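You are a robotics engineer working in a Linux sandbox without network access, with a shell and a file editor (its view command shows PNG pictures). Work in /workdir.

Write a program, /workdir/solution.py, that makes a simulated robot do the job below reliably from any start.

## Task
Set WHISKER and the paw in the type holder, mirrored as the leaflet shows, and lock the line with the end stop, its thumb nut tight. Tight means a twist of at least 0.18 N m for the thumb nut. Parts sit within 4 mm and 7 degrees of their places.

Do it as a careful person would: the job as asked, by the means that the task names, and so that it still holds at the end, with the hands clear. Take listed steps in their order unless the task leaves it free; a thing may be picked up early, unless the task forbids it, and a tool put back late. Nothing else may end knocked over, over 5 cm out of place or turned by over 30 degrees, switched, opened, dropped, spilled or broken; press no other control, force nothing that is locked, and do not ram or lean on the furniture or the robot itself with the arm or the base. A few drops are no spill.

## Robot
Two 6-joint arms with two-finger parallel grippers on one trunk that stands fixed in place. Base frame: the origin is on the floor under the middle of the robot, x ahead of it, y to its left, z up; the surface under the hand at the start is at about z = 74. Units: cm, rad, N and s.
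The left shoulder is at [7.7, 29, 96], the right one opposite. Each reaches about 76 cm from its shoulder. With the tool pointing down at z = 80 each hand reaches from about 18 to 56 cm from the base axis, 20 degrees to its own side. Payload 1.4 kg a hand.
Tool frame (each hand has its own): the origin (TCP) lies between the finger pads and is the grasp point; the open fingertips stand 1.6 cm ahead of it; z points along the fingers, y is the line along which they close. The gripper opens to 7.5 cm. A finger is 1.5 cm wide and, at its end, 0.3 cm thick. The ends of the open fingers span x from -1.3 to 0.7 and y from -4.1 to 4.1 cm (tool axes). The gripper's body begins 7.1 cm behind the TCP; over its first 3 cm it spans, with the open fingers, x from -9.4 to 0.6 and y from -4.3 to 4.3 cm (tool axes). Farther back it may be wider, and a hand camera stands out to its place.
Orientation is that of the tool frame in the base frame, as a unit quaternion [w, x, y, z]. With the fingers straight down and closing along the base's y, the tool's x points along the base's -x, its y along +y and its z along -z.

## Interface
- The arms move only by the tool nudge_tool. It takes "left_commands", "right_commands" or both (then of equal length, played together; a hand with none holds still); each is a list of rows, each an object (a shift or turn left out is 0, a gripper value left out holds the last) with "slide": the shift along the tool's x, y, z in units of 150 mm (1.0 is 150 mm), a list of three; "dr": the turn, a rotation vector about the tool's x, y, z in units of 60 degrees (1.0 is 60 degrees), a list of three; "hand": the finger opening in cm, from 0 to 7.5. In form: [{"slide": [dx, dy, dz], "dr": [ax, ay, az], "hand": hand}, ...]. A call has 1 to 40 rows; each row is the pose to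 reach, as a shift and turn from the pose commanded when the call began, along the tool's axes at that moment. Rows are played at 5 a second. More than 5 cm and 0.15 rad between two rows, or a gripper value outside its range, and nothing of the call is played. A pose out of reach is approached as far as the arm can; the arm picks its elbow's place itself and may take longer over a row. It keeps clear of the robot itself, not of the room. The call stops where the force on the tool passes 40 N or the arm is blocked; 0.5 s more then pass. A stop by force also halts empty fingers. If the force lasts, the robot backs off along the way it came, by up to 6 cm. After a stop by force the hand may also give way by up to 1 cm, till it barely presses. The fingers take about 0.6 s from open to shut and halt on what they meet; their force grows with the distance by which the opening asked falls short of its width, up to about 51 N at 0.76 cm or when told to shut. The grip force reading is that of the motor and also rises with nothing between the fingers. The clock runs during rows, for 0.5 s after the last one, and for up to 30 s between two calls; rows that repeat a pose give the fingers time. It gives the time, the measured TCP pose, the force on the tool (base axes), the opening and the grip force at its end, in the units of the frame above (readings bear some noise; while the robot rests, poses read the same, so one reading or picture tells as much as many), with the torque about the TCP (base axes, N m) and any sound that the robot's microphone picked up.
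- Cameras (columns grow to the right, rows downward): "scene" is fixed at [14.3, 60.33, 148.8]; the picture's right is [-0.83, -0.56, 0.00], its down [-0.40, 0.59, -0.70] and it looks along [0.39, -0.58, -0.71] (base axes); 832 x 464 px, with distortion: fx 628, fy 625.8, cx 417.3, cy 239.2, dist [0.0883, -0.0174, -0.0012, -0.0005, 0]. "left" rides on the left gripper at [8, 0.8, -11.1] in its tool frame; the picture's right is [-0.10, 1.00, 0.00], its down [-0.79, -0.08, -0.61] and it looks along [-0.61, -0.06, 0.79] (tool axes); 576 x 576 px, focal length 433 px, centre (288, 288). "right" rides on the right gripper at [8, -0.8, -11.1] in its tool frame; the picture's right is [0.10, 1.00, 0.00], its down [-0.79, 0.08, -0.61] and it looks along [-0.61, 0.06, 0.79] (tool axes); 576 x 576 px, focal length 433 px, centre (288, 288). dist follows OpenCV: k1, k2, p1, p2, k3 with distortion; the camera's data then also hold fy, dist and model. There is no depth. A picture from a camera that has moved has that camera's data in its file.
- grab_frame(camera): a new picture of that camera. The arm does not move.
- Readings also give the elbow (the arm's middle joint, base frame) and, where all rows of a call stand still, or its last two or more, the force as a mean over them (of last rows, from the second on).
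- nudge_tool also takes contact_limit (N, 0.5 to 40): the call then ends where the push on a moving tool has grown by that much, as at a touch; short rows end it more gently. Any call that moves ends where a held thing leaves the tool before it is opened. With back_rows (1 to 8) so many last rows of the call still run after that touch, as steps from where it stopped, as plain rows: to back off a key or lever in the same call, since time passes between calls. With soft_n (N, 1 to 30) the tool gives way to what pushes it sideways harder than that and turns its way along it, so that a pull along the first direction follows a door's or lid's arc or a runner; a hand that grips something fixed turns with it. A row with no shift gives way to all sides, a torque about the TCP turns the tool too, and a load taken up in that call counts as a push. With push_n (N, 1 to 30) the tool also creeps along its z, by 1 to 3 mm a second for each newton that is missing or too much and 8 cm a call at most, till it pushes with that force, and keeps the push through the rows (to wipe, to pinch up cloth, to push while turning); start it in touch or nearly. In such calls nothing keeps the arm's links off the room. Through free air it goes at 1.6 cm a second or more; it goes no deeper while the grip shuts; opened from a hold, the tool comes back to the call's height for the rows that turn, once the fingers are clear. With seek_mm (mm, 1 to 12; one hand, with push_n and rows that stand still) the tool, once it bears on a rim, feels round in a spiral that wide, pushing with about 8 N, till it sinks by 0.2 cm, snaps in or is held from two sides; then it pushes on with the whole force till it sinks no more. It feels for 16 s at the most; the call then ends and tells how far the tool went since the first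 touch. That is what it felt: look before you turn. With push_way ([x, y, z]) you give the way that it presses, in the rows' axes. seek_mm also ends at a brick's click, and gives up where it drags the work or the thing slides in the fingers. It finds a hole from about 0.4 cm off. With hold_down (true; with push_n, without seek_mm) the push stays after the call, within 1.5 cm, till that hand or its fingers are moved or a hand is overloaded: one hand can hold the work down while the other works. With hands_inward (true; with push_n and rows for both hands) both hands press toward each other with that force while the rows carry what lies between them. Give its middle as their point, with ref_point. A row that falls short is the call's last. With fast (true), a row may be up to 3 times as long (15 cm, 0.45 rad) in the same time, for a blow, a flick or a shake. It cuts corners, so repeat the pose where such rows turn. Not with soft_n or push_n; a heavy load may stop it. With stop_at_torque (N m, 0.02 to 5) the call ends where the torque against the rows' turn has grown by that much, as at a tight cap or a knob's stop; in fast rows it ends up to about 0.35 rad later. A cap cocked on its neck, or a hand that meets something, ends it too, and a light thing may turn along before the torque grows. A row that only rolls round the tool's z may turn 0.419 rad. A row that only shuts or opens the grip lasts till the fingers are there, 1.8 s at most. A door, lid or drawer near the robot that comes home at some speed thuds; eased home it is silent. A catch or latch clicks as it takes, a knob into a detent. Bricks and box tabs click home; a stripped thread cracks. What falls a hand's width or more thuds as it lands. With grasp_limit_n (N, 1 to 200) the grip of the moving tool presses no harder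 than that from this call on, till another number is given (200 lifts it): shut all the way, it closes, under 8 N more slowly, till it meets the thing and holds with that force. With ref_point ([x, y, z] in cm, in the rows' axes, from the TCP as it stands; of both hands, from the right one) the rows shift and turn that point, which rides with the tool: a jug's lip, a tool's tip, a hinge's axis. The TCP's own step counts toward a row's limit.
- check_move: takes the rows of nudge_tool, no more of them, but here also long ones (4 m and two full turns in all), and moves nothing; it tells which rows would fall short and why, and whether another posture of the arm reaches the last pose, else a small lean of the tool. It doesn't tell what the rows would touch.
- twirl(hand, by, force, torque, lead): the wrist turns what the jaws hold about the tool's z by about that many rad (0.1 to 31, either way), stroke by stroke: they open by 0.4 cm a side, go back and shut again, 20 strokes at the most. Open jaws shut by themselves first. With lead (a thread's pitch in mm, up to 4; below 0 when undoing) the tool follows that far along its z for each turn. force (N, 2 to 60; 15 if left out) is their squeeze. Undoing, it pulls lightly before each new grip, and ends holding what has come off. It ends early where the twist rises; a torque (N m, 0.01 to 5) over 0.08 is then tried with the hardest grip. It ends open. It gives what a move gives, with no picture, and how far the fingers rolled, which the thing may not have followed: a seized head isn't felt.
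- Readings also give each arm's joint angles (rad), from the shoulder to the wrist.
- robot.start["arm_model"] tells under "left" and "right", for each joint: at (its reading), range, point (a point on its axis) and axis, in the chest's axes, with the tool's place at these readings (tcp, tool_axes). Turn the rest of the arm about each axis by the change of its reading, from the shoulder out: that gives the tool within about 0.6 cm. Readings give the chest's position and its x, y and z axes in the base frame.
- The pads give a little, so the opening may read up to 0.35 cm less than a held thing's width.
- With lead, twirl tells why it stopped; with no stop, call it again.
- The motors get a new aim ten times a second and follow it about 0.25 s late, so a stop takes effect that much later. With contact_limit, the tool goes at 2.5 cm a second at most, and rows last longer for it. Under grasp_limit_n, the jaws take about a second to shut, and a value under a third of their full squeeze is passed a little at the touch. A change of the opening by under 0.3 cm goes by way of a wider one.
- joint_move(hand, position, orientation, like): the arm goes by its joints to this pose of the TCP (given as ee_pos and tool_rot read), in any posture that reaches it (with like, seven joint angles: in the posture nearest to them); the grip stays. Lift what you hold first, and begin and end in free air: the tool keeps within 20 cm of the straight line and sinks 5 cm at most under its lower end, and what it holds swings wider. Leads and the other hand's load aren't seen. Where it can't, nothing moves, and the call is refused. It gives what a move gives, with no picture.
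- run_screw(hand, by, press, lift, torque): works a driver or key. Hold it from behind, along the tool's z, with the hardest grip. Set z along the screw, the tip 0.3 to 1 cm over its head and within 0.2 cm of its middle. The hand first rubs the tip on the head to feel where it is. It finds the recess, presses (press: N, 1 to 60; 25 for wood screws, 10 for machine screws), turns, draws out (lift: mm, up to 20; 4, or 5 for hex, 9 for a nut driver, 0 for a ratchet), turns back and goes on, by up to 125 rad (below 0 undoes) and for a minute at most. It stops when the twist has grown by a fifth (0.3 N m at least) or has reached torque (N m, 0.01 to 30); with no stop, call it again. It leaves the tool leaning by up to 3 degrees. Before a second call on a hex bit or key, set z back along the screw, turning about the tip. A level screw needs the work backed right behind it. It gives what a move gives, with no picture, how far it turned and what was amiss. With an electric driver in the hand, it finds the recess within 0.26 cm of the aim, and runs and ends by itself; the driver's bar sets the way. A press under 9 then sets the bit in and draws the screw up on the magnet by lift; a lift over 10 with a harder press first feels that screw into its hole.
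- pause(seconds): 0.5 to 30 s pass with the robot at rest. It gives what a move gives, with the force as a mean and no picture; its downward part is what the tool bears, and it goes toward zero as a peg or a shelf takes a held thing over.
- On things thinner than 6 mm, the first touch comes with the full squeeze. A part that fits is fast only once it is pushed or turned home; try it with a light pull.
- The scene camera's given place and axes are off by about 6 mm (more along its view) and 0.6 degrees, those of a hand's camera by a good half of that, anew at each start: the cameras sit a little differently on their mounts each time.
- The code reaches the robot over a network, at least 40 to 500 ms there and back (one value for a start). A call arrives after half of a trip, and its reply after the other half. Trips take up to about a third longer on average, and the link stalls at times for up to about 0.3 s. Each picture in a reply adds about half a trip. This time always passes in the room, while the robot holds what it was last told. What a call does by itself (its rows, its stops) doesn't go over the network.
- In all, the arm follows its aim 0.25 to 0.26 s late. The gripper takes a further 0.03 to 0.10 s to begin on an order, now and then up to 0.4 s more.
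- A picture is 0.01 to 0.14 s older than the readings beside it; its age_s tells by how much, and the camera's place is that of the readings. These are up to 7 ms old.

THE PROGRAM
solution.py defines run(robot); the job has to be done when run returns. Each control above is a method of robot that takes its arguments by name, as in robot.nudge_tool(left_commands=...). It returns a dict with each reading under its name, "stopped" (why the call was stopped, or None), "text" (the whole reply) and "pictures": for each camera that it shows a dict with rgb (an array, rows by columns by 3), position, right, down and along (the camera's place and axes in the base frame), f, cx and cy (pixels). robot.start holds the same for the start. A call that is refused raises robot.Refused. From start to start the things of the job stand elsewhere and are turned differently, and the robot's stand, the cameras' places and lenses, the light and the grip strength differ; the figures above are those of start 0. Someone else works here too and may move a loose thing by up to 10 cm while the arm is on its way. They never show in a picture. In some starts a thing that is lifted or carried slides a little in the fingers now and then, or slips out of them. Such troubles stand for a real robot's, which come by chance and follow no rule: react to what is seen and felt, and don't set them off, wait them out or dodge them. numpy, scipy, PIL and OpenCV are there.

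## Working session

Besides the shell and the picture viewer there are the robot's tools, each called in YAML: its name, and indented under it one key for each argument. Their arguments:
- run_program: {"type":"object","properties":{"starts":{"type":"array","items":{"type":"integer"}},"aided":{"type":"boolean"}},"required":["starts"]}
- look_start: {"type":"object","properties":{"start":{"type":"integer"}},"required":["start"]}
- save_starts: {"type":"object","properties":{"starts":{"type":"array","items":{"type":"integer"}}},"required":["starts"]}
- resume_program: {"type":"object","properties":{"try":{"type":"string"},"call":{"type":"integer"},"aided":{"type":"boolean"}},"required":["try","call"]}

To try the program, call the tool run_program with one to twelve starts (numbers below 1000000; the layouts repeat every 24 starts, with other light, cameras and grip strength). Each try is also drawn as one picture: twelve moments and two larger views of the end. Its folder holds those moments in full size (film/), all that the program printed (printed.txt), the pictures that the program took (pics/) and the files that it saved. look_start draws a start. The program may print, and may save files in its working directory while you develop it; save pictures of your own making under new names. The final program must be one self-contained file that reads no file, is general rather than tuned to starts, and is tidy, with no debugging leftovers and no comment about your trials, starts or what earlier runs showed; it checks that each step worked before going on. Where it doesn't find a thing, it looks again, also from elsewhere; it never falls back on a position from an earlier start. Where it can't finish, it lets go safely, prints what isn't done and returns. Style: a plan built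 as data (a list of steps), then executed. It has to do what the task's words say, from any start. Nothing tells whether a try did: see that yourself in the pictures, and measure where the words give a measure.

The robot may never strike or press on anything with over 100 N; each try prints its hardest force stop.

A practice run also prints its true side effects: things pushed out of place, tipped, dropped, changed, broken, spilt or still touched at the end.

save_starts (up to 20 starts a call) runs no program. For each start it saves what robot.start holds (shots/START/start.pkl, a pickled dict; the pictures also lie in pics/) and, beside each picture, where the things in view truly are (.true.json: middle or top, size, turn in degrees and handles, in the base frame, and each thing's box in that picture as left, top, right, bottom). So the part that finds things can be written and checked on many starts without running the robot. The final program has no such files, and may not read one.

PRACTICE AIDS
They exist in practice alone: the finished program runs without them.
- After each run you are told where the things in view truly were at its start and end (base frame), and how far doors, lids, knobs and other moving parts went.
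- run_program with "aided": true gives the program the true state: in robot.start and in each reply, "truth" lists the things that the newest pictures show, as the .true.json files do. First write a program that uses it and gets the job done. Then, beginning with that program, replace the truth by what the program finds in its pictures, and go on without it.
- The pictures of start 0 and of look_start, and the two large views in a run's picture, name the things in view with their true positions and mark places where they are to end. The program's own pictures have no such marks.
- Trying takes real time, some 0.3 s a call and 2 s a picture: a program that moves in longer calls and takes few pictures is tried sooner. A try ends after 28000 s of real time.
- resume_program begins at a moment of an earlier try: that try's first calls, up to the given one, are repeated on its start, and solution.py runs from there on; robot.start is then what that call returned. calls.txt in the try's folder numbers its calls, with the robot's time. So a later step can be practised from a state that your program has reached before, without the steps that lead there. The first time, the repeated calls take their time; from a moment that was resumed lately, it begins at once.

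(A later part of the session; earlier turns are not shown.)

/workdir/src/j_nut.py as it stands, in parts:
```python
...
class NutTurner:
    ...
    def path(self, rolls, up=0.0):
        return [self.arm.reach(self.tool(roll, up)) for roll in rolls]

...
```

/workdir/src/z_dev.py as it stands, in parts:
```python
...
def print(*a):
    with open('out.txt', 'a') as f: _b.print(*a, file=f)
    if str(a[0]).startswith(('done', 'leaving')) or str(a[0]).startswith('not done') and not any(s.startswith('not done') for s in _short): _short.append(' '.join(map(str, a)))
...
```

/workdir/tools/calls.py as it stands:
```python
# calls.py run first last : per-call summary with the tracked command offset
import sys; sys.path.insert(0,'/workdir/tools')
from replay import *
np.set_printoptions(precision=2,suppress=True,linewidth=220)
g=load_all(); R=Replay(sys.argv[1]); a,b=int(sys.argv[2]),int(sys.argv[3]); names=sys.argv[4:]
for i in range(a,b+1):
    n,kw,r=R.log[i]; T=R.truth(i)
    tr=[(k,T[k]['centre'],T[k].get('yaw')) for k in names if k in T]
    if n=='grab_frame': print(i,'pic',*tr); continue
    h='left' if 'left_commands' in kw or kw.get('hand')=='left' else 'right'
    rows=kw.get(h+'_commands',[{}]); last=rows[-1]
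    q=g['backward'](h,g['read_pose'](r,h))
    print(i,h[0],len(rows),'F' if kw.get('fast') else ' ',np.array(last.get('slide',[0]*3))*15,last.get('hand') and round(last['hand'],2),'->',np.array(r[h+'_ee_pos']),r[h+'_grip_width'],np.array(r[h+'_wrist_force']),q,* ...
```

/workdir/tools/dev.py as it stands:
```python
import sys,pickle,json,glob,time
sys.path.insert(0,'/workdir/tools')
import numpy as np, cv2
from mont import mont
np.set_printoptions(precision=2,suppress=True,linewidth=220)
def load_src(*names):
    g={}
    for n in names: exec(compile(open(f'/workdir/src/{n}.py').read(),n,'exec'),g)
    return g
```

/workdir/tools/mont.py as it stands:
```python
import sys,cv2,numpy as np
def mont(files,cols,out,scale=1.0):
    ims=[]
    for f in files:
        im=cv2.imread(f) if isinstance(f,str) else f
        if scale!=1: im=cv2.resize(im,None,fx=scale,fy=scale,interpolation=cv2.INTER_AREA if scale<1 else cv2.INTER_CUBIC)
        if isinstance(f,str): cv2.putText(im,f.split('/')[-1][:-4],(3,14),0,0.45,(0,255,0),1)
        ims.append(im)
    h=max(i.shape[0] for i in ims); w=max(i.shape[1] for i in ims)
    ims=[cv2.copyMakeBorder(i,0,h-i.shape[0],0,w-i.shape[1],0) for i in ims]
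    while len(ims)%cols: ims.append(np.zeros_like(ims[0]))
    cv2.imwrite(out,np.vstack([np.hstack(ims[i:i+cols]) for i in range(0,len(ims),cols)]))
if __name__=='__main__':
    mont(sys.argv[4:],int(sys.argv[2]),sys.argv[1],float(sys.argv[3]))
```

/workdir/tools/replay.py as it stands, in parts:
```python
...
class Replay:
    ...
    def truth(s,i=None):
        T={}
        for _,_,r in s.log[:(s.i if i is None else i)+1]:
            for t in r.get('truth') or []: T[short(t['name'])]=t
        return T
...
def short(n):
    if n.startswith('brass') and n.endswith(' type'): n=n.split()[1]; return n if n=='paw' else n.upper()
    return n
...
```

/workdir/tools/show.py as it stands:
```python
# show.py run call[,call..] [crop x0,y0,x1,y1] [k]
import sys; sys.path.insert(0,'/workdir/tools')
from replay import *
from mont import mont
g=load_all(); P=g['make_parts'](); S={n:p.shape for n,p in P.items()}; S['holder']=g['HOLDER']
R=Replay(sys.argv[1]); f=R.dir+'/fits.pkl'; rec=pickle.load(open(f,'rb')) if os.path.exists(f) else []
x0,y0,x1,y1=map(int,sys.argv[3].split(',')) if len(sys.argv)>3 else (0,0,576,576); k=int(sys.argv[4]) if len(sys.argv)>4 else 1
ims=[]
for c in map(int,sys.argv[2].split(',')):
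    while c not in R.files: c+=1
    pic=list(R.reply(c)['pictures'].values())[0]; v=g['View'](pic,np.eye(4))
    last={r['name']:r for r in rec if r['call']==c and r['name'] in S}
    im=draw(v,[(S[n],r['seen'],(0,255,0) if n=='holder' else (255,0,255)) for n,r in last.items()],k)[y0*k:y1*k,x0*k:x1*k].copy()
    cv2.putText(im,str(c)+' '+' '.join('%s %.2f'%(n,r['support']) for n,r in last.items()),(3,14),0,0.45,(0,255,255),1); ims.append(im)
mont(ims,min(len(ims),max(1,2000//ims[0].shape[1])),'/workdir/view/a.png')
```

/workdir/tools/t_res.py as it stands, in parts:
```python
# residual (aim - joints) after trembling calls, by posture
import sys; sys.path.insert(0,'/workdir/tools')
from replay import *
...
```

```bash
cd /workdir; ls runs/036_start57 runs/036_start57/film; cut -c1-200 runs/036_start57/out.txt | head -70
```

```text
runs/036_start57:
calls.txt
film
film.png
fits.pkl
log.pkl
out.txt
pics
printed.txt
snaps.pkl
solution.py

runs/036_start57/film:
00_0s.png
01_25s.png
02_66s.png
03_91s.png
04_122s.png
05_162s.png
06_193s.png
07_245s.png
08_307s.png
09_389s.png
10_482s.png
11_592s.png
@0 look the bench over t=0
vote 0.11 mat [41.   74.5  -9.5  36.75] missing []
@21 set the W type t=35
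@21 fetch W t=35
course strain 17.9 -> 3.4 cost 17.9 [62.8+14.6j 53.  +9.2j 44.7 -3.9j] yaw 62 55 span 59 ['S', 'end stop']
route S 11.0 n 26 left tilt 15 skew 0 q 90 [49.29  2.34] [43.99 23.33]
  near S 0.82 1.00 [0.3  1.46 0.34] 0.3 z 74.34
  near S 0.90 1.00 [0.05 0.06 0.16] 0.5 z 74.50
  down [0.1  0.01 0.  ] q2 1.14
   hold 0.90 0.60 [-0.01 -0.05  0.01] 1.2
  put 0.6 [ 0.19 -0.05  0.04]
  near S 0.88 1.00 [0.   0.08 0.12] -0.7 z 74.20
@41 fetch W t=84
course strain 17.9 -> 3.4 cost 15.7 [62.8+14.6j 53.  +9.2j 44.7 -3.9j] yaw 62 55 span 59 ['end stop']
set the W type: there is no room to grip the end stop anew
SETBACK
@41 set the W type t=84
@48 fetch W t=91
course strain 18.0 -> 4.2 cost 18.2 [63. +16.4j 53.1+11.j  44.8 -2.1j] yaw 62 55 span 59 ['end stop']
route end stop 10.3 n 99 right tilt 15 skew 0 q 0 [50.35 -6.14] [52.78 -5.65]
  near end stop 0.93 1.00 [1.07 0.46 0.36] -0.7 z 74.36
  near end stop 0.93 1.00 [-0.01  0.17  0.01] -0.0 z 74.37
  down [-0.16  0.03  0.29] q2 1.10
  down [0.03 0.08 0.05] q2 1.07
   hold 0.97 0.56 [-0.04  0.    0.08] 1.3
  put 0.6 [0.08 0.06 0.41]
  near end stop 0.88 1.00 [-0.2  -0.14  0.11] 0.3 z 74.56
@70 fetch W t=134
course strain 18.0 -> 4.2 cost 16.0 [63. +16.4j 53.1+11.j  44.8 -2.1j] yaw 62 55 span 59 []
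  tow tilt 35 opening 0.53 [ 0.05 -0.09  0.16]
  towed 0.55 [ 0.18 -0.18  0.02]
  holder off plan [-0.86  0.54 -0.02]
@89 fetch W t=179
route W 3.8 n 0 left tilt 15 skew 0 q 0 [49.79 17.1 ] True
  near W 0.89 1.00 [0.94 0.42 0.39] -1.4 z 74.39
  near W 0.88 1.00 [-0.17 -0.09  0.25] 0.7 z 74.64
  down [-0.03 -0.09  0.17] q2 1.46
  down [ 0.08 -0.19  0.04] q2 1.46
  down [-0.04  0.08 -0.19] q2 1.47
   hold 0.87 0.66 [ 0.08 -0.02  0.05] 0.9
   !! 101 stopped in row 5 (left hand): the held thing left the tool; the commanded pose is now the measured one ["left joints allow a turn about the tool's z of: [2.618, -1.571]", 'stopped in row 5 (
set the W type: the left arm was stopped on its way
SETBACK
@101 set the W type t=200
@107 fetch W t=206
  on holder W 0.20 [-7.57  0.06  2.15  0.01 -0.01 -0.06]
  on holder W 0.23 [-8.06  1.65  1.08  0.01 -0.01  2.03]
set the W type: the W wasn't found
SETBACK
@151 set the W type t=291
@157 fetch W t=297
  on holder W 0.19 [-7.54 -0.15  2.18  0.01  0.01 -0.07]
  on holder W 0.19 [-8.05  1.63  1.09  0.01 -0.    2.02]
set the W type: the W wasn't found
SETBACK
@201 set the W type t=386
@207 fetch W t=392
  on holder W 0.21 [-8.05  1.63  1.08  0.   -0.    2.03]
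  on holder W 0.21 [-7.98 -0.86  1.17  0.01  0.   -0.07]
set the W type: the W wasn't found
SETBACK
@251 set the W type t=479
@257 fetch W t=485
  on holder W 0.19 [-8.06  1.61  1.12 -0.01  0.    2.01]
  on holder W 0.21 [-8.06  1.64  1.1   0.    0.    2.02]
set the W type: the W wasn't found
SETBACK
not done: set the W type
not done: set the H type
not done: set the I type
```

```bash
cd /workdir; grep -n -B22 -A14 "stopped on its way" runs/036_start50/out.txt | cut -c1-260; cat runs/036_start50/printed.txt | tail -30 | cut -c1-300
```

```text
164-  near paw 0.96 1.00 [0.32 0.01 0.05] 0.1 z 74.05
165-  near paw 0.94 1.00 [ 0.15 -0.02  0.  ] 0.5 z 74.05
166-  down [-0.12 -0.36 -0.36] q2 1.28
167-  down [ 0.13 -0.06  0.19] q2 1.28
168-  down [-0.04 -0.05 -0.05] q2 1.28
169-   hold 0.93 0.53 [-0.06  0.01  0.06] 0.7
170-   hold 0.92 0.53 [-0.04  0.01  0.04] 0.4 | holder 0.76 4.6 [0. 0. 0.] | at [-0.7  -0.59  3.83] [-2.   1.3  3.1] | err [ 0.15 -0.12  0.08]
171-   hold 0.93 0.53 [-0.02 -0.01  0.02] 0.2 | holder 0.74 4.9 [-0.33 -0.07 -0.14] | at [-0.89  0.1   3.45] [ 0.4 -0.8 -0.5] | err [ 0.19  0.05 -0.  ]
172-   hold 0.95 0.53 [-0.02 -0.01  0.03] 0.2 | holder 0.71 3.9 [ 0.14 -0.   -0.  ] | at [-1.46 -0.    2.77] [-0.3 -0.4  0.2] | err [ 0.16 -0.04  0.02]
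173-   hold 0.93 0.53 [-0.   -0.01 -0.  ] 0.3 | holder 0.72 2.5 [ 0.08  0.02 -0.1 ] | at [-1.3   0.09  1.9 ] [ 0.1 -0.2  0.2] | err [0.09 0.03 0.05]
174-   hold 0.93 0.53 [-0.03  0.    0.03] 0.1 | holder 0.69 2.6 [-0.03  0.02 -0.07] | at [-1.27  0.01  0.56] [ 0.3 -0.   0.1] | err [ 0.12 -0.05  0.01]
175-   hold 0.93 0.53 [ 0.01  0.02 -0.02] 0.3 | holder 0.65 2.7 [-0.13 -0.02 -0.05] | at [-1.1   0.03  0.1 ] [ 0.1 -0.   0.1] | err [0.2  0.   0.05]
176-   hold 0.94 0.53 [ 0.   -0.01 -0.01] 0.2 | holder 0.77 2.6 [ 0.45 -0.01  0.03] | at [-0.11  0.01  0.14] [0.1 1.7 0.8] | err [ 0.02  0.01 -0.01]
177-  SET paw 0.89 0.76 [-0.13 -0.01  0.01] [-0.99  0.27  0.83] | err [ 0.   -0.01  0.06]
178-@370 set the end stop over the stud t=800
179-@370 fetch end stop t=800
180-route end stop 2.6 n 0 left tilt 15 skew 0 q 0 [28.07 23.88] True
181-  near end stop 0.85 1.00 [-0.66  0.54  0.39] -1.1 z 74.39
182-  near end stop 0.86 1.00 [-0.14  0.24  0.02] 0.1 z 74.42
183-  down [ 0.06 -0.04  0.03] q2 2.52
184-   hold 0.83 0.62 [ 0.15 -0.   -0.09] 1.2
185-   !! 381 stopped in row 10 (left hand): the held thing left the tool; the commanded pose is now the measured one ["left joints allow a turn about the tool's z of: [1.047, -3.142]", 'stopped in row 10 (left hand): the held thing left the tool; the commande
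186:set the end stop over the stud: the left arm was stopped on its way
187-SETBACK
188-@381 set the end stop over the stud t=829
189-@388 fetch end stop t=842
190-route end stop 2.5 n 0 left tilt 15 skew 0 q 0 [34.1  21.01] True
191-  near end stop 0.00 1.00 [-0.77 -1.81 -0.08] -3.0 z 73.92
192-set the end stop over the stud: the end stop isn't where it was
193-SETBACK
194-@425 set the end stop over the stud t=924
195-@432 fetch end stop t=939
196-route end stop 5.1 n 24 left tilt 0 skew 0 q 90 [34.11 21.07] [32.17 10.33]
197-  near end stop 0.56 1.00 [ 0.21 -0.31  0.78] -179.9 z 74.78
198-set the end stop over the stud: the end stop isn't where it was
199-SETBACK
200-@441 set the end stop over the stud t=957
381 the left arm was stopped on its way; 425 the end stop isn't where it was; 441 the end stop isn't where it was; 457 the end stop isn't where it was; 493 the end stop isn't where it was; 529 the end stop isn't where it was; not done: set the end stop over the stud
```

```bash
cd /workdir; python3 tools/calls.py 036_start57 96 104 "brass w type" | cut -c1-300; python3 tools/calls.py 036_start50 376 384 "end stop" | cut -c1-300; python3 - <<'E'
import sys; sys.path.insert(0,'tools')
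from replay import *
R=Replay('036_start57')
for i in (100,101,110,120):
    T=R.truth(i); print(i,T.get('brass w type'))
R=Replay('036_start50')
for i in (380,381,387,390):
    T=R.truth(i); print(i,T.get('end stop'))
E
```

```text
96 l 9 F [0.02 0.04 0.  ] 3.0 -> [50.63 16.71 76.41] 2.96 [ 1.9 -0.4  0. ] [0.28 0.86 1.47 0.53 1.62 0.3 ] 
97 l 1   [0. 0. 0.] 0.0 -> [50.64 16.71 76.41] 1.77 [-1.5  0.   0.1] [0.28 0.86 1.47 0.53 1.62 0.3 ] 
98 l 11 F [-0.38  0.   -1.3 ] None -> [50.42 16.81 77.62] 1.77 [-2.   0.2 -1.2] [0.28 0.84 1.46 0.57 1.62 0.3 ] 
99 l 2   [-1.07 -0.11 -4.16] None -> [50.33 16.83 80.46] 1.77 [-1.  -0.3 -3.8] [0.28 0.8  1.4  0.68 1.62 0.3 ] 
100 pic
101 l 12   [-1.89 -8.59  1.5 ] None -> [51.6  14.67 82.5 ] 0.0 [ 5.8 -3.3  0.6] [0.31 0.83 1.26 0.8  1.65 0.52] stopped in row 5 (left hand): the held thing left the tool; the commanded pose is now the measured one stopped in row 5 (left hand): the held thing left the tool; the commanded pose is now
102 l 2   [-0.36 -0.14 -0.21] None -> [51.73 14.98 82.38] 0.0 [ 7.8 -4.  -0.7] [0.3  0.83 1.27 0.78 1.64 0.48] 
103 l 1   [0. 0. 0.] 0.8 -> [51.77 14.98 82.34] 0.81 [ 8.6 -3.7 -0.4] [0.3  0.83 1.27 0.78 1.64 0.48] 
104 l 1   [0 0 0] None -> [51.73 14.93 82.28] 0.81 [ 0.9 -0.1 -0.1] [0.3  0.83 1.27 0.78 1.65 0.48] 
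376 l 13 F [0.62 0.06 1.82] 3.0 -> [30.34 25.08 76.45] 3.0 [ 1.4 -0.2 -1. ] [ 0.21  0.25  2.52  0.27  1.34 -1.43] ('end stop', [30.2, 25.1, 74.7], -92.0) 
377 l 1   [0. 0. 0.] 0.0 -> [30.34 25.11 76.46] 1.76 [2.5 0.8 0. ] [ 0.21  0.25  2.52  0.27  1.33 -1.43] ('end stop', [30.3, 25.1, 74.7], -93.0) 
378 l 11 F [-0.38  0.17 -1.49] None -> [30.37 25.06 77.94] 1.76 [ 0.6  0.3 -2. ] [ 0.22  0.19  2.5   0.35  1.34 -1.43] ('end stop', [30.3, 25.1, 76.2], -93.0) 
379 l 3   [-1.14  0.38 -4.34] None -> [30.41 25.12 81.89] 1.76 [-0.8  0.1 -4. ] [ 0.21  0.06  2.44  0.54  1.34 -1.43] ('end stop', [30.3, 25.1, 80.1], -93.0) 
380 pic ('end stop', [29.9, 25.2, 80.1], -93.0)
381 l 15   [-29.72  14.72   9.14] None -> [41.77 11.58 83.81] 0.0 [ 3.2 -1.3 -2.1] [ 0.5   0.52  1.72  0.71  1.41 -0.96] ('end stop', [35.5, 21.7, 74.9], -84.0) stopped in row 10 (left hand): the held thing left the tool; the commanded pose is now the measured one stopped in row 10 (left hand): the 
382 l 2   [-0.13  0.24 -0.15] None -> [41.96 11.8  83.94] 0.0 [ 3.3 -2.6 -1. ] [ 0.49  0.52  1.72  0.7   1.41 -0.98] ('end stop', [35.5, 21.7, 74.9], -84.0) 
383 l 1   [0. 0. 0.] 0.8 -> [41.96 11.79 83.96] 0.82 [ 4.3 -2.3 -1.3] [ 0.49  0.52  1.72  0.71  1.41 -0.98] ('end stop', [35.5, 21.7, 74.9], -84.0) 
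384 l 1   [0 0 0] None -> [41.92 11.77 83.9 ] 0.82 [0.3 0.3 0.1] [ 0.49  0.52  1.72  0.7   1.41 -0.98] ('end stop', [35.5, 21.7, 74.9], -84.0) 
100 None
101 None
110 None
120 None
380 {'name': 'end stop', 'centre': [29.9, 25.2, 80.1], 'size': [4.2, 1.8, 1.4], 'yaw': -93.0, 'tilt': 1, 'foot_top_z': [79.4, 80.8]}
381 {'name': 'end stop', 'centre': [35.5, 21.7, 74.9], 'size': [4.2, 1.8, 1.4], 'yaw': -84.0, 'tilt': 90, 'foot_top_z': [74.0, 75.8]}
387 {'name': 'end stop', 'centre': [35.5, 21.7, 74.9], 'size': [4.2, 1.8, 1.4], 'yaw': -84.0, 'tilt': 90, 'foot_top_z': [74.0, 75.8]}
390 {'name': 'end stop', 'centre': [35.5, 21.7, 74.9], 'size': [4.2, 1.8, 1.4], 'yaw': -84.0, 'tilt': 90, 'foot_top_z': [74.0, 75.8]}
```

```bash
cd /workdir; cat tools/replay.py; python3 tools/show.py 036_start57 108,110,112 ; ls runs/036_start57/pics | sed -n 20,40p
```

```text
from dev import *
import os
class Diverged(BaseException): pass
class Replay:
    class Refused(Exception): pass
    def __init__(s,run):
        s.dir=run if os.path.isdir(run) else sorted(glob.glob(f'/workdir/runs/*{run}'))[-1]
        s.log=pickle.load(open(s.dir+'/log.pkl','rb')); s.i=0
        F=sorted((f for f in glob.glob(s.dir+'/pics/*.png') if not os.path.basename(f).startswith('000')),key=lambda f:int(os.path.basename(f).split('_')[0]))
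        s.files=dict(zip([i for i,l in enumerate(s.log) if l[0]=='grab_frame'],F)); s.start=s.reply(0)
    def reply(s,i):
        r=dict(s.log[i][2])
        if r.get('pictures'):
            r['pictures']={c:dict(p,rgb=cv2.imread(s.files[i] if i else f'{s.dir}/pics/000_{c}.png')[:,:,::-1].copy()) for c,p in r['pictures'].items()}
        return r
    def truth(s,i=None):
        T={}
        for _,_,r in s.log[:(s.i if i is None else i)+1]:
            for t in r.get('truth') or []: T[short(t['name'])]=t
        return T
    def __getattr__(s,name):
        def f(**kw):
            s.i+=1
            if s.i>=len(s.log) or s.log[s.i][0]!=name: raise Diverged(f'call {s.i} {name}')
            r=s.reply(s.i)
            if 'refused' in r: raise s.Refused(r['refused'])
            return r
        return f
def short(n):
    if n.startswith('brass') and n.endswith(' type'): n=n.split()[1]; return n if n=='paw' else n.upper()
    return n
def load_all(extra=()):
    g={'__name__':'sol'}
    import types; m=types.ModuleType('sol'); sys.modules['sol']=m; g=m.__dict__
    for f in sorted(glob.glob('/workdir/src/[a-y]_*.py'))+list(extra): exec(compile(open(f).read(),f,'exec'),g)
    return g
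def draw(v,items,k=1):
    im=np.clip(v.rgb[:,:,::-1]*(0.7+0.3*v.free[:,:,None]),0,255).astype(np.uint8); im=cv2.resize(im,None,fx=k,fy=k,interpolation=cv2.INTER_CUBIC)
    for shape,pose,*col in items:
        C=np.linalg.inv(pose)@v.pose; i=shape.seen_from(C[:3,3]); P=shape.points[i]@pose[:3,:3].T+pose[:3,3]
        for u,w in (v.pixels(P)+0.5)*k-0.5:
            if 0<=u<im.shape[1]-1 and 0<=w<im.shape[0]-1: im[int(round(w)):int(round(w))+2,int(round(u)):int(round(u))+2]=col[0] if col else (0,255,0)
    return im
019_left.png
021_left.json
021_left.png
026_right.json
026_right.png
030_left.json
030_left.png
033_left.json
033_left.png
039_left.json
039_left.png
041_left.json
041_left.png
052_left.json
052_left.png
060_left.json
060_left.png
064_right.json
064_right.png
066_right.json
066_right.png
```

```bash
cd /workdir; python3 - <<'E'
import sys; sys.path.insert(0,'tools')
from replay import *
R=Replay('036_start57')
for i in (100,101,110,120):
    T=R.truth(i); print(i,T.get('W'))
print(R.log[101][2]['text'])
E
```

```text
100 {'name': 'brass w type', 'centre': [50.6, 16.7, 79.3], 'size': [2.2, 1.8, 2.3], 'yaw': -3.0, 'tilt': 1, 'foot_top_z': [78.1, 80.5]}
101 {'name': 'brass w type', 'centre': [47.4, 17.1, 75.1], 'size': [2.2, 1.8, 2.3], 'yaw': 177.0, 'tilt': 90, 'foot_top_z': [74.0, 76.2]}
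110 {'name': 'brass w type', 'centre': [47.4, 17.1, 75.1], 'size': [2.2, 1.8, 2.3], 'yaw': 177.0, 'tilt': 90, 'foot_top_z': [74.0, 76.2]}
120 {'name': 'brass w type', 'centre': [47.4, 17.1, 75.1], 'size': [2.2, 1.8, 2.3], 'yaw': 177.0, 'tilt': 90, 'foot_top_z': [74.0, 76.2]}
t: 199.9
left_ee_pos: [51.6, 14.67, 82.5]
left_tool_rot: [0.131, -0.109, 0.985, -0.015]
left_wrist_force: [5.8, -3.3, 0.6]
left_wrist_torque: [0.06, 0.01, 0.1]
left_grip_width: 0.0
left_gripper_force: 0.0
left_joint angles: [0.307, 0.831, 0.0, 1.262, 0.796, 1.649, 0.518]
left_elbow: [26.51, 23.5, 113.81]
right_ee_pos: [22.63, -40.63, 97.97]
right_tool_rot: [0.004, 0.242, 0.97, -0.017]
right_wrist_force: [0.5, 0.2, 0.0]
right_wrist_torque: [-0.05, 0.0, 0.01]
right_grip_width: 7.5
right_gripper_force: 0.2
right_joint angles: [-0.534, -0.134, 0.0, 1.948, 1.309, 1.6, -0.045]
right_elbow: [4.7, -29.21, 122.2]
left joints allow a turn about the tool's z of: [2.618, -1.571]
chest position: [0.01, 0.01, 96.0]
chest axes: [[1.0, -0.0001, 0.0], [0.0001, 1.0, 0.0], [0.0, 0.0, 1.0]]
stopped in row 5 (left hand): the held thing left the tool; the commanded pose is now the measured one
```

View /workdir/view/a.png

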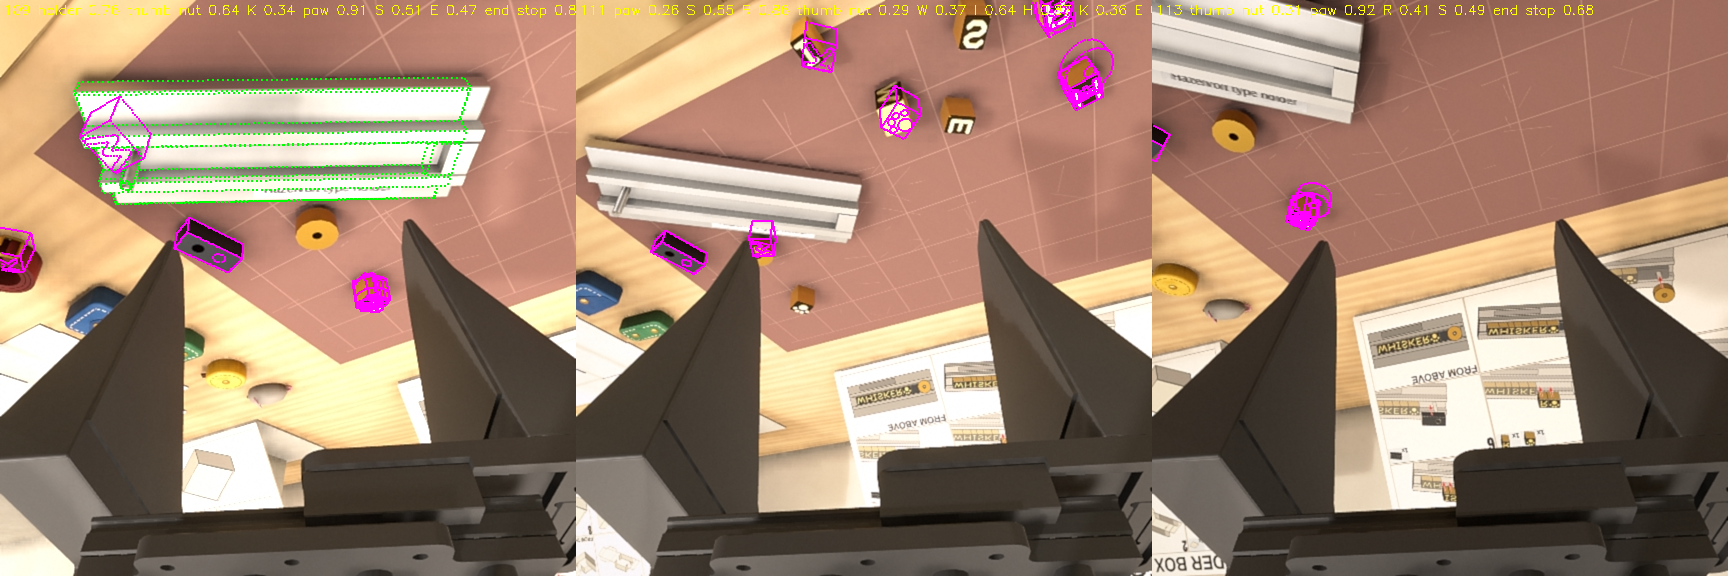

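```bash
cd /workdir; cat > tools/slips.py <<'E'
import sys; sys.path.insert(0,'/workdir/tools')
from replay import *
pre=sys.argv[1] if len(sys.argv)>1 else ''
for d in sorted(glob.glob(f'/workdir/runs/{pre}*')):
    if not os.path.exists(d+'/log.pkl'): continue
    try: log=pickle.load(open(d+'/log.pkl','rb'))
    except Exception: continue
    T={}; out=[]; lifts=0
    for i,(n,kw,r) in enumerate(log):
        old=dict(T)
        for t in r.get('truth') or []: T[short(t['name'])]=t
        if 'left the tool' in (r.get('stopped') or ''):
            ch=[(k,old[k]['centre'],T[k]['centre'],T[k].get('tilt')) for k in T if k in old and np.linalg.norm(np.subtract(old[k]['centre'],T[k]['centre']))>0.9]
            if ch: out.append((i,round(r['t']),r['stopped'][11:17],ch))
    if len(log)>60: print(os.path.basename(d),len(log),*out)
E
python3 tools/slips.py | cut -c1-260
```

```text
Traceback (most recent call last):
  File "/workdir/tools/slips.py", line 9, in <module>
    for i,(n,kw,r) in enumerate(log):
          ^^^^^^^^
ValueError: not enough values to unpack (expected 3, got 2)
```

```bash
cd /workdir; sed -i 's/    T={}; out=\[\]; lifts=0/    if len(log[0])!=3 or len(log[-1])!=3: continue\n    T={}; out=[]/' tools/slips.py; python3 tools/slips.py | cut -c1-260
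```

```text
009_start27 106
012_start21 231
013_start21 199
014_start21 329
015_start3 108
016_start3 175
017_start3 175
019_start21 115
025_start21 80
028_start21 95
029_start21 67
030_start18 865
030_start22 558
032_start18 448
032_start22 855
032_start4 626 (522, 926, 'row 5 ', [('type holder', [39.9, 14.9, 76.3], [39.4, 10.6, 76.0], 0), ('W', [37.8, 8.0, 76.4], [36.7, 3.9, 76.3], 0), ('H', [38.4, 9.9, 76.5], [37.4, 5.7, 76.3], 0), ('I', [38.8, 11.3, 76.5], [37.9, 7.0, 76.3], 0), ('K', [39.6, 13.9,
032_start7 360
033_start22 299
034_start48 100
034_start49 100
034_start50 109
034_start53 82
034_start54 84
034_start56 106
035_start48 474
035_start49 509
036_start50 544 (381, 829, 'row 10', [('end stop', [29.9, 25.2, 80.1], [35.5, 21.7, 74.9], 90)])
036_start53 655
036_start54 583
036_start56 575
036_start57 315 (101, 200, 'row 5 ', [('W', [50.6, 16.7, 79.3], [47.4, 17.1, 75.1], 90), ('black leather ring', [47.3, 50.5, 74.6], [54.8, 44.0, 74.6], 0)])
036_start59 489
```

```bash
cd /workdir; for s in 53 56 59; do echo == $s; grep -B7 -A5 "end stop doesn't stand" runs/036_start$s/out.txt | cut -c1-200; done
```

```text
== 53
   hold 0.97 0.55 [0.01 0.01 0.02] 0.3 | holder 0.76 2.9 [-0.09  0.02  0.05] | at [ 0.51 -0.03  4.37] [ 0.3 -0.5 -0.1] | err [-0.1  -0.02  0.07]
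   hold 0.93 0.55 [0.01 0.01 0.01] 0.2 | holder 0.82 2.8 [ 0.   -0.09  0.06] | at [0.06 0.13 4.37] [ 0.1  0.1 -0.2] | err [-0.04  0.05  0.17]
   hold 0.90 0.55 [0.01 0.01 0.01] 0.3 | holder 0.73 2.8 [-0.04  0.05  0.06] | at [-0.06 -0.05  3.53] [-0.1  0.  -0.1] | err [-0.07 -0.03  0.03]
   hold 0.80 0.55 [-0.02  0.02 -0.01] 0.4 | holder 0.72 2.9 [ 0.   -0.11 -0.  ] | at [0.1  0.15 2.84] [ 0.1  0.2 -0.2] | err [-0.   -0.03  0.04]
   hold 0.89 0.55 [-0.    0.01  0.  ] 0.3 | holder 0.78 2.8 [ 0.01 -0.03  0.07] | at [-0.22 -0.18  2.21] [0.3 0.2 0.1] | err [-0.03  0.04  0.11]
   hold 0.91 0.33 [ 0.2  -0.01  0.24] 1.4 | holder 0.81 2.9 [0.03 0.07 0.07] | at [-0.16 -0.03  0.46] [0.2 0.5 0.2] | err [-0.07 -0.    0.06]
  SET end stop 0.91 0.74 [ 0.05 -0.04  0.35] [ 0.22 -0.43  0.3 ] | err [ 0.14 -0.02  0.35]
set the end stop over the stud: the end stop doesn't stand in its place
SETBACK
@425 set the end stop over the stud t=836
@431 fetch end stop t=843
  END end stop 0.96 [-0.22 -0.02 -0.01] [ 0.3  -0.53  0.27]
@433 put the thumb nut on the stud t=844
== 56
   refit 0.51 2.38
   hold 0.78 0.62 [ 0.   -0.01 -0.01] 0.1 | holder 0.53 2.3 [ 0.03 -0.07  0.09] | at [-0.17  0.16  4.56] [ 1.2 -2.   0.7] | err [0.05 0.06 0.16]
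   hold 0.83 0.62 [ 0.01 -0.   -0.01] 0.1 | holder 0.49 2.3 [0.08 0.   0.08] | at [-0.04  0.28  4.34] [-0.1  0.   0.2] | err [0.1  0.12 0.14]
   hold 0.89 0.62 [-0.03  0.03  0.06] 0.1 | holder 0.61 2.4 [0.06 0.14 0.18] | at [ 0.01 -0.19  3.54] [-0.2 -0.1 -0.4] | err [0.06 0.09 0.04]
   hold 0.89 0.62 [-0.03  0.01  0.03] 0.3 | holder 0.64 2.4 [-0.02  0.05  0.11] | at [-0.03 -0.07  2.04] [ 0.   0.1 -0.4] | err [0.08 0.13 0.04]
   hold 0.79 0.59 [-0.04  0.02  0.06] 0.4 | holder 0.61 2.4 [0.05 0.01 0.13] | at [0.   0.04 0.36] [ 0.2  0.3 -0.2] | err [0.1  0.09 0.06]
  SET end stop 0.68 0.55 [-0.25 -0.    0.5 ] [ 1.48 -1.02  0.44] | err [-0.08  0.12  0.5 ]
set the end stop over the stud: the end stop doesn't stand in its place
SETBACK
@407 set the end stop over the stud t=718
@413 fetch end stop t=725
  END end stop 0.87 [-0.12 -0.02 -0.  ] [-0.31  0.32  0.07]
@415 put the thumb nut on the stud t=726
== 59
   hold 0.90 0.52 [0.03 0.01 0.05] 1.4
   hold 0.88 0.52 [0.01 0.   0.02] 0.3 | holder 0.69 3.7 [0. 0. 0.] | at [ 0.55 -0.32  5.51] [-2.   0.2  3.3] | err [-0.16 -0.03  0.01]
   hold 0.87 0.52 [-0.01  0.01 -0.01] 0.1 | holder 0.69 2.8 [ 0.03 -0.09  0.12] | at [0.01 0.15 4.34] [ 0.2  0.2 -0.4] | err [-0.1   0.04  0.04]
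   hold 0.83 0.52 [0.01 0.   0.01] 0.2 | holder 0.67 2.8 [ 0.07 -0.01  0.08] | at [0.03 0.14 3.53] [ 0.2  0.1 -0. ] | err [-0.08  0.02  0.03]
   hold 0.83 0.53 [-0.04  0.02 -0.04] 0.5 | holder 0.67 2.8 [0.   0.04 0.04] | at [-0.01  0.01  2.17] [ 0.   0.3 -0.1] | err [-0.12 -0.01 -0.03]
   hold 0.89 0.30 [0.05 0.   0.05] 0.0 | holder 0.59 2.3 [-0.    0.01  0.03] | at [-0.07 -0.03  0.36] [ 0.1  0.1 -0.1] | err [-0.08 -0.05 -0.04]
  SET end stop 0.83 0.63 [0.2  0.03 0.4 ] [-0.43 -0.39 -0.13] | err [0.19 0.11 0.4 ]
set the end stop over the stud: the end stop doesn't stand in its place
SETBACK
@343 set the end stop over the stud t=644
@349 fetch end stop t=650
  END end stop 0.90 [-0.03  0.01  0.04] [-0.8  -0.01 -0.02]
@351 put the thumb nut on the stud t=652
```

```bash
cd /workdir; for s in 53 59; do echo == $s; grep -B5 -A8 "nut isn't where" runs/036_start$s/out.txt | cut -c1-190; done; echo; grep -B6 -A3 "can't reach" runs/036_start54/out.txt | cut -c1-190
```

```text
== 53
  nut 0.97 [-0.01  0.31 -0.08] [-0.18  2.66 -0.53] {'thumb nut': ([49.4, 35.7, 77.4], -171.0), 'type holder': ([41.8, 34.6, 76.0], -171.0)}
    twist 0.02 [0.0, 0.11, 0.04] [2.1, 1.3, 11.9] 2.52
    twist 0.01 [0.05, -0.2, 0.02] [-0.7, -0.4, 10.9] 2.52
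   !! 566 stopped in row 28 (left hand): the held thing left the tool; the commanded pose is now the measured one ["left joints allow a turn about the tool's z of: [0.349, -3.84]", 'stopped 
  nut 0.42 [ 0.32  1.25 -0.15] [-0.11  2.31 -0.68] {'thumb nut': ([49.4, 36.0, 77.4], 112.0), 'type holder': ([41.8, 34.7, 76.0], -170.0)}
tighten the thumb nut: the thumb nut isn't where it was
SETBACK
@569 tighten the thumb nut t=1216
  nut 0.98 [ 0.21  0.26 -0.16] [ 0.21  0.26 -0.16] {'thumb nut': ([49.4, 36.0, 77.4], 112.0), 'type holder': ([41.8, 34.7, 76.0], -170.0)}
  nut 0.94 [-0.04 -0.18  0.03] [-0.04 -0.18  0.03] {'thumb nut': ([49.4, 36.0, 77.4], 112.0), 'type holder': ([41.8, 34.7, 76.0], -170.0)}
    twist 0.29 [0.11, 0.09, 0.29] [-1.0, -2.0, 9.1] 2.58
    twist 0.33 [0.2, -0.03, 0.4] [-1.6, -2.0, 9.9] 2.6
    twist 0.23 [0.1, -0.06, 0.26] [-0.3, -0.6, 10.1] 2.55
    twist 0.30 [0.07, 0.02, 0.36] [0.0, -0.9, 10.7] 2.52
== 59
  nut 0.87 [ 0.24  0.22 -0.05] [ 0.16  0.35 -0.64] {'thumb nut': ([43.6, 7.2, 77.4], -2.0), 'type holder': ([43.4, 14.9, 76.0], 92.0)}
    twist 0.06 [0.19, -0.04, 0.03] [0.8, -1.9, 9.8] 2.51
    twist 0.03 [0.02, -0.23, 0.03] [-2.9, 0.6, 9.4] 2.51
   !! 458 stopped in row 24 (left hand): the held thing left the tool; the commanded pose is now the measured one ["left joints allow a turn about the tool's z of: [0.873, -3.316]", 'stopped
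  nut 0.35 [0.15 1.04 0.1 ] [-0.06 -0.55 -0.54] {'thumb nut': ([43.5, 7.2, 77.4], -93.0), 'type holder': ([43.3, 14.9, 76.0], 91.0)}
tighten the thumb nut: the thumb nut isn't where it was
SETBACK
@461 tighten the thumb nut t=954
  nut 0.93 [ 0.11 -0.25 -0.04] [ 0.11 -0.25 -0.04] {'thumb nut': ([43.5, 7.2, 77.4], -93.0), 'type holder': ([43.3, 14.9, 76.0], 91.0)}
  nut 0.91 [-0.13  0.13 -0.08] [-0.13  0.13 -0.08] {'thumb nut': ([43.5, 7.2, 77.4], -93.0), 'type holder': ([43.3, 14.9, 76.0], 91.0)}
    twist 0.26 [0.18, 0.15, 0.3] [1.4, -0.3, 11.2] 2.51
    twist 0.40 [0.28, 0.25, 0.38] [-0.9, 0.1, 9.6] 2.53
@484 check the line t=991
  END W 0.90 [ 0.01 -0.04 -0.01] [ 0.38 -0.13 -0.02]

   hold 0.96 0.54 [ 0.01 -0.03  0.01] 0.3 | holder 0.71 4.4 [-0.    0.01  0.01] | at [-1.16 -0.25  2.51] [-0.6  0.5  0.1] | err [-0.09 -0.11  0.06]
   hold 0.92 0.52 [0.02 0.01 0.04] 0.0 | holder 0.73 4.3 [ 0.09 -0.01 -0.05] | at [-1.25 -0.41  1.37] [-0.4  0.5  0.3] | err [-0.06 -0.08  0.12]
   hold 0.95 0.54 [-0.   -0.03 -0.02] 0.2 | holder 0.71 4.3 [-0.18  0.04  0.02] | at [-0.96 -0.01  1.41] [-0.5 -0.1 -0.3] | err [-0.01 -0.06  0.06]
   hold 0.94 0.53 [0.01 0.   0.04] 0.2 | holder 0.69 4.3 [ 0.18 -0.09  0.04] | at [-1.1   0.03  0.33] [-0.1 -0.5  0.1] | err [-0.05 -0.03  0.08]
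   hold 0.95 0.50 [0.01 0.   0.04] 0.2 | holder 0.73 4.2 [-0.09  0.04 -0.02] | at [-1.    0.    0.23] [ 0.1 -0.1 -0.1] | err [ 0.05 -0.06  0.08]
   hold 0.92 0.40 [-0.02  0.01 -0.  ] 0.4 | holder 0.72 3.5 [ 0.17 -0.05  0.05] | at [ 0.02 -0.    0.25] [-0.   0.3 -0. ] | err [ 0.06 -0.15  0.1 ]
set the W type: the left arm can't reach a pose
SETBACK
@83 set the W type t=174
@90 fetch W t=184
--
  down [0.4  0.05 0.68] q2 0.56
  down [-0.14  0.04 -0.4 ] q2 0.57
  down [-0.34 -0.04 -0.33] q2 0.58
  down [0.59 0.1  0.97] q2 0.56
  down [-0.17 -0.08 -0.51] q2 0.55
  down [-0.14  0.02 -0.15] q2 0.59
set the end stop over the stud: the left arm can't reach a pose
SETBACK
@344 set the end stop over the stud t=676
  put 0.6 [-0.11 -0.05  0.22]
```

```bash
cd /workdir; python3 tools/calls.py 036_start53 562 570 "thumb nut" | cut -c1-220; python3 tools/show.py 036_start53 560,569; cp view/a.png view/b.png; python3 tools/calls.py 036_start59 455 462 "thumb nut" | cut -c1-220
```

```text
562 l 9 F [-0.02 -0.22 -0.03] None -> [48.98 35.72 78.56] 2.52 [ 2.1  1.3 11.9] [-0.23  0.81  1.48  0.86  1.58  1.55] ('thumb nut', [49.4, 35.7, 77.4], -179.0) 
563 l 9 F [-0.04 -0.22 -0.02] None -> [49.05 35.66 78.52] 2.52 [-0.7 -0.4 10.9] [-0.23  0.83  1.44  0.88  1.58  1.4 ] ('thumb nut', [49.4, 35.7, 77.4], 172.0) 
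564 l 2   [ 0.31 -1.94 -3.37] None -> [49.1  35.59 78.68] 2.52 [-5.7 -0.9  0.9] [-0.23  0.83  1.43  0.88  1.58  1.4 ] ('thumb nut', [49.4, 35.7, 77.4], 172.0) 
565 l 1   [0. 0. 0.] 0.0 -> [49.08 35.6  78.68] 2.58 [-6.8 -1.5 -0.2] [-0.23  0.83  1.43  0.89  1.58  1.4 ] ('thumb nut', [49.4, 35.7, 77.4], 172.0) 
566 l 34 F [ 0.66 -0.77 -0.17] None -> [49.45 33.92 77.85] 0.53 [-3.5 -0.3 -1.5] [-0.01  0.81  1.5   0.84  1.52 -1.68] ('thumb nut', [49.4, 35.9, 77.4], 112.0) stopped in row 28 (left hand): the held thing left the tool;
567 l 1   [0. 0. 0.] 4.6 -> [49.4  33.82 77.84] 4.58 [ 0.8  0.6 -0.4] [-0.01  0.81  1.5   0.85  1.52 -1.66] ('thumb nut', [49.4, 36.0, 77.4], 112.0) 
568 l 24 F [-0.18 -0.34 -3.05] None -> [48.96 34.15 80.71] 4.6 [-0.8  0.9 -0.6] [-0.19  0.72  1.54  0.87  1.58  1.73] ('thumb nut', [49.4, 36.0, 77.4], 112.0) 
569 pic ('thumb nut', [49.4, 36.0, 77.4], 112.0)
570 l 2   [-0.18 -0.15  0.02] None -> [49.04 34.25 80.7 ] 4.6 [-2.9 -0.6 -0.8] [-0.19  0.72  1.54  0.87  1.58  1.74] ('thumb nut', [49.4, 36.0, 77.4], 112.0) 
455 l 9 F [-0.02 -0.19 -0.01] None -> [43.41  6.67 78.51] 2.51 [-2.9  0.6  9.4] [0.48 0.82 1.44 0.85 1.64 1.42] ('thumb nut', [43.6, 7.2, 77.4], -18.0) 
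456 l 2   [-0.01 -2.21 -3.28] None -> [43.48  6.61 78.7 ] 2.51 [-3.5  1.1  0.2] [0.48 0.82 1.44 0.85 1.64 1.42] ('thumb nut', [43.6, 7.2, 77.4], -18.0) 
457 l 1   [0. 0. 0.] 0.0 -> [43.49  6.6  78.7 ] 2.58 [-4.2  2.   0.3] [0.48 0.82 1.44 0.85 1.64 1.42] ('thumb nut', [43.6, 7.2, 77.4], -18.0) 
458 l 34 F [ 0.5  -0.72 -0.81] None -> [43.47  4.35 79.37] 1.43 [-6.4  5.7  0.8] [ 0.69  0.85  1.36  0.86  1.56 -1.21] ('thumb nut', [43.5, 7.2, 77.4], -93.0) stopped in row 24 (left hand): the held thing left the tool; 
459 l 1   [0. 0. 0.] 4.6 -> [43.44  4.28 79.59] 4.62 [-5.5  4.   1.9] [ 0.69  0.85  1.35  0.86  1.56 -1.14] ('thumb nut', [43.5, 7.2, 77.4], -93.0) 
460 l 25 F [ 0.05 -0.17 -1.69] None -> [42.91  5.07 80.29] 4.62 [ 0.6 -0.9 -0.6] [0.53 0.77 1.46 0.91 1.66 1.8 ] ('thumb nut', [43.5, 7.2, 77.4], -93.0) 
461 pic ('thumb nut', [43.5, 7.2, 77.4], -93.0)
462 l 2   [-0.33  0.32  0.62] None -> [43.14  5.06 80.23] 4.62 [ 0.1 -0.7  0.5] [0.53 0.77 1.46 0.92 1.66 1.87] ('thumb nut', [43.5, 7.2, 77.4], -93.0) 
```

View /workdir/view/b.png

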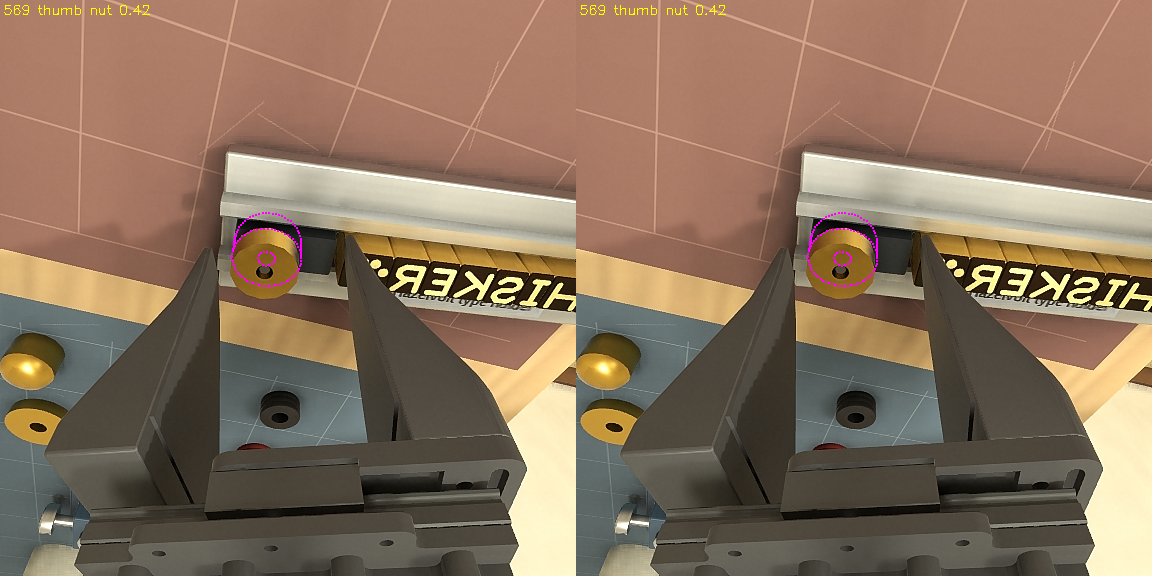

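```bash
cd /workdir; python3 tools/calls.py 036_start54 76 84 | cut -c1-150; python3 tools/calls.py 036_start54 340 345 | cut -c1-150; grep -A12 "check the line t" runs/036_start53/out.txt | head -14 | cut -c1-150;  grep -B16 "nut doesn't go in" runs/036_start54/out.txt | cut -c1-170
```

```text
76 pic
77 l 10 F [0.12 0.12 0.31] None -> [58.78 13.15 78.31] 1.77 [-3.3  0.9 -0.5] [0.17 1.26 0.68 1.13 1.35 1.8 ] 
78 pic
79 l 15 F [ 1.56 -0.14  0.36] None -> [58.87 11.9  78.3 ] 1.77 [-6.   2.5  0.7] [0.19 1.3  0.6  1.17 1.36 1.83] 
80 pic
81 l 1   [0. 0. 0.] 2.77 -> [58.91 11.87 78.31] 2.76 [-4.4  1.5  0.6] [0.19 1.3  0.6  1.17 1.36 1.83] 
82 l 2   [-0.34  0.03 -0.43] None -> [58.94 11.92 78.33] 2.76 [-0.9  0.4 -0.5] [0.19 1.3  0.6  1.17 1.36 1.83] 
83 l 11 F [ 0.38 -0.07 -1.78] None -> [58.71 11.77 79.95] 2.76 [-5.6  0.1 -0.4] [0.19 1.29 0.56 1.23 1.35 1.83] 
84 l 2   [0.07 0.2  0.16] None -> [58.83 11.7  80.11] 2.76 [ 7.1 -1.1 -0.4] [0.19 1.28 0.56 1.22 1.35 1.83] 
340 l 10 F [-0.05 -0.01 -0.07] 3.0 -> [60.97 35.26 76.13] 2.99 [-6.3 -0.4 -0.6] [-0.1   1.32  0.58  0.97  1.49 -0.22] 
341 l 10 F [-0.08  0.02 -0.04] 3.0 -> [61.91 35.41 77.44] 2.99 [-1.7  0.4  0.9] [-0.1   1.31  0.56  0.96  1.49 -0.23] 
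342 l 11 F [ 0.17 -0.03  0.14] 3.0 -> [61.13 35.22 75.95] 2.99 [9.7 1.5 0.7] [-0.1   1.33  0.55  0.97  1.49 -0.22] 
343 l 10 F [-0.06  0.02 -0.09] 3.0 -> [61.17 35.32 76.32] 2.99 [-0.4  0.3 -0.8] [-0.1   1.31  0.59  0.95  1.49 -0.23] 
344 l 1   [0. 0. 0.] 0.0 -> [61.35 35.29 76.8 ] 1.77 [-10.2  -0.7   0.1] [-0.1   1.31  0.57  0.97  1.49 -0.22] 
345 l 2   [-0.17 -0.01 -0.33] None -> [61.35 35.25 76.86] 1.77 [-1.6 -0.1 -1.1] [-0.1   1.31  0.58  0.96  1.49 -0.22] 
@593 check the line t=1262
  END W 0.00 [-0.  0.  0.] [0. 0. 0.]
  END H 0.95 [ 0.02 -0.01 -0.  ] [ 0.16  0.04 -0.1 ]
  END I 0.92 [-0.    0.01 -0.03] [ 0.19 -0.    0.48]
  END S 0.94 [ 0.   -0.04 -0.02] [-0.22 -0.15 -0.49]
  END K 0.89 [-0.04  0.02 -0.07] [0.1  0.09 0.71]
  END E 0.88 [-0.02 -0.01 -0.04] [-0.04 -0.26 -0.12]
  END R 0.91 [-0.06 -0.03 -0.08] [ 0.01 -0.05  0.27]
  END paw 0.96 [-0.05 -0.06 -0.07] [-0.63 -0.45  0.  ]
  END end stop 0.96 [-0.21 -0.03 -0.01] [ 0.02  0.12 -0.6 ]
  END thumb nut 0.92 [-0.24 -0.01 -0.18] [ 0.03  0.27 -0.  ]
check the line: the W doesn't show in its place
SETBACK
@596 check the line t=1266
   hold 0.93 0.59 [-0.01 -0.    0.  ] 0.2 | holder 0.83 2.9 [ 0.14  0.01 -0.03] | at [-0.1   0.16  2.43] [ 0.4 -0.2  0.1] | err [0.12 0.24 0.23]
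   hold 0.88 0.60 [-0.03 -0.    0.03] 0.3 | holder 0.81 2.8 [-0.01  0.08  0.02] | at [ 0.02 -0.13  1.97] [-0.2  0.2 -0.1] | err [0.1  0.13 0.17]
   hold 0.90 0.60 [-0.01  0.    0.01] 0.3 | holder 0.81 2.7 [-0.09 -0.01 -0.06] | at [0.23 0.27 1.56] [ 0.6 -0.3  0. ] | err [0.14 0.17 0.16]
   hold 0.91 0.60 [-0.02  0.    0.01] 0.2 | holder 0.80 2.9 [-0.08  0.03 -0.06] | at [0.23 0.24 1.59] [ 1.1 -0.7  0.1] | err [0.14 0.14 0.19]
   hold 0.91 0.60 [-0.01  0.    0.01] 0.2 | holder 0.77 2.8 [ 0.01  0.06 -0.09] | at [0.1  0.19 1.63] [ 1.6 -1.6  0.1] | err [0.14 0.13 0.23]
   hold 0.94 0.59 [-0.02 -0.    0.01] 1.1 | holder 0.81 3.3 [ 0.12 -0.02  0.04] | at [0.22 0.39 1.61] [ 0.5 -0.9 -0. ] | err [0.17 0.16 0.21]
   hold 0.92 0.59 [-0.02 -0.   -0.  ] 0.9 | holder 0.82 2.8 [ 0.02 -0.01  0.02] | at [-0.21 -0.03  2.  ] [-0.4 -0.  -0.1] | err [0.05 0.14 0.3 ]
   hold 0.92 0.59 [-0.02 -0.   -0.  ] 0.7 | holder 0.77 2.9 [-0.04 -0.04 -0.03] | at [-0.07  0.28  1.58] [ 0.5 -0.4  0.1] | err [0.19 0.22 0.18]
   hold 0.92 0.59 [-0.02 -0.    0.  ] 0.6 | holder 0.76 2.8 [-0.07  0.1  -0.04] | at [-0.15  0.23  1.62] [ 1.1 -0.7 -0. ] | err [0.11 0.17 0.22]
   hold 0.92 0.59 [-0.01 -0.   -0.  ] 0.4 | holder 0.76 2.8 [ 0.02  0.01 -0.04] | at [-0.2   0.21  1.62] [ 1.2 -1.1  0.2] | err [0.06 0.16 0.22]
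   hold 0.92 0.59 [-0.01 -0.    0.  ] 0.6 | holder 0.77 2.9 [ 0.13 -0.05 -0.  ] | at [-0.15  0.33  1.63] [ 0.6 -0.9  0. ] | err [0.07 0.18 0.23]
   hold 0.95 0.59 [-0.02 -0.    0.01] 0.5 | holder 0.78 3.6 [-0.09 -0.01  0.09] | at [0.34 0.08 2.1 ] [-0.1 -0.  -0.3] | err [0.11 0.15 0.2 ]
   hold 0.95 0.59 [-0.02 -0.    0.01] 0.4 | holder 0.76 3.5 [-0.    0.04 -0.05] | at [0.42 0.04 1.6 ] [ 0.3 -0.2  0. ] | err [0.09 0.16 0.2 ]
   hold 0.96 0.59 [-0.02 -0.    0.01] 0.3 | holder 0.75 3.4 [-0.09  0.06 -0.04] | at [0.38 0.05 1.62] [ 0.2 -0.5  0.1] | err [0.06 0.16 0.22]
   hold 0.95 0.59 [-0.01  0.    0.01] 0.3 | holder 0.78 3.4 [-0.01  0.02 -0.07] | at [0.36 0.06 1.65] [ 0.5 -1.1  0. ] | err [0.13 0.13 0.25]
   hold 0.95 0.59 [-0.02  0.    0.01] 0.3 | holder 0.74 3.4 [ 0.06 -0.04 -0.01] | at [0.45 0.26 1.65] [ 0.3 -0.8  0.1] | err [0.14 0.15 0.25]
put the thumb nut on the stud: the thumb nut doesn't go in
```

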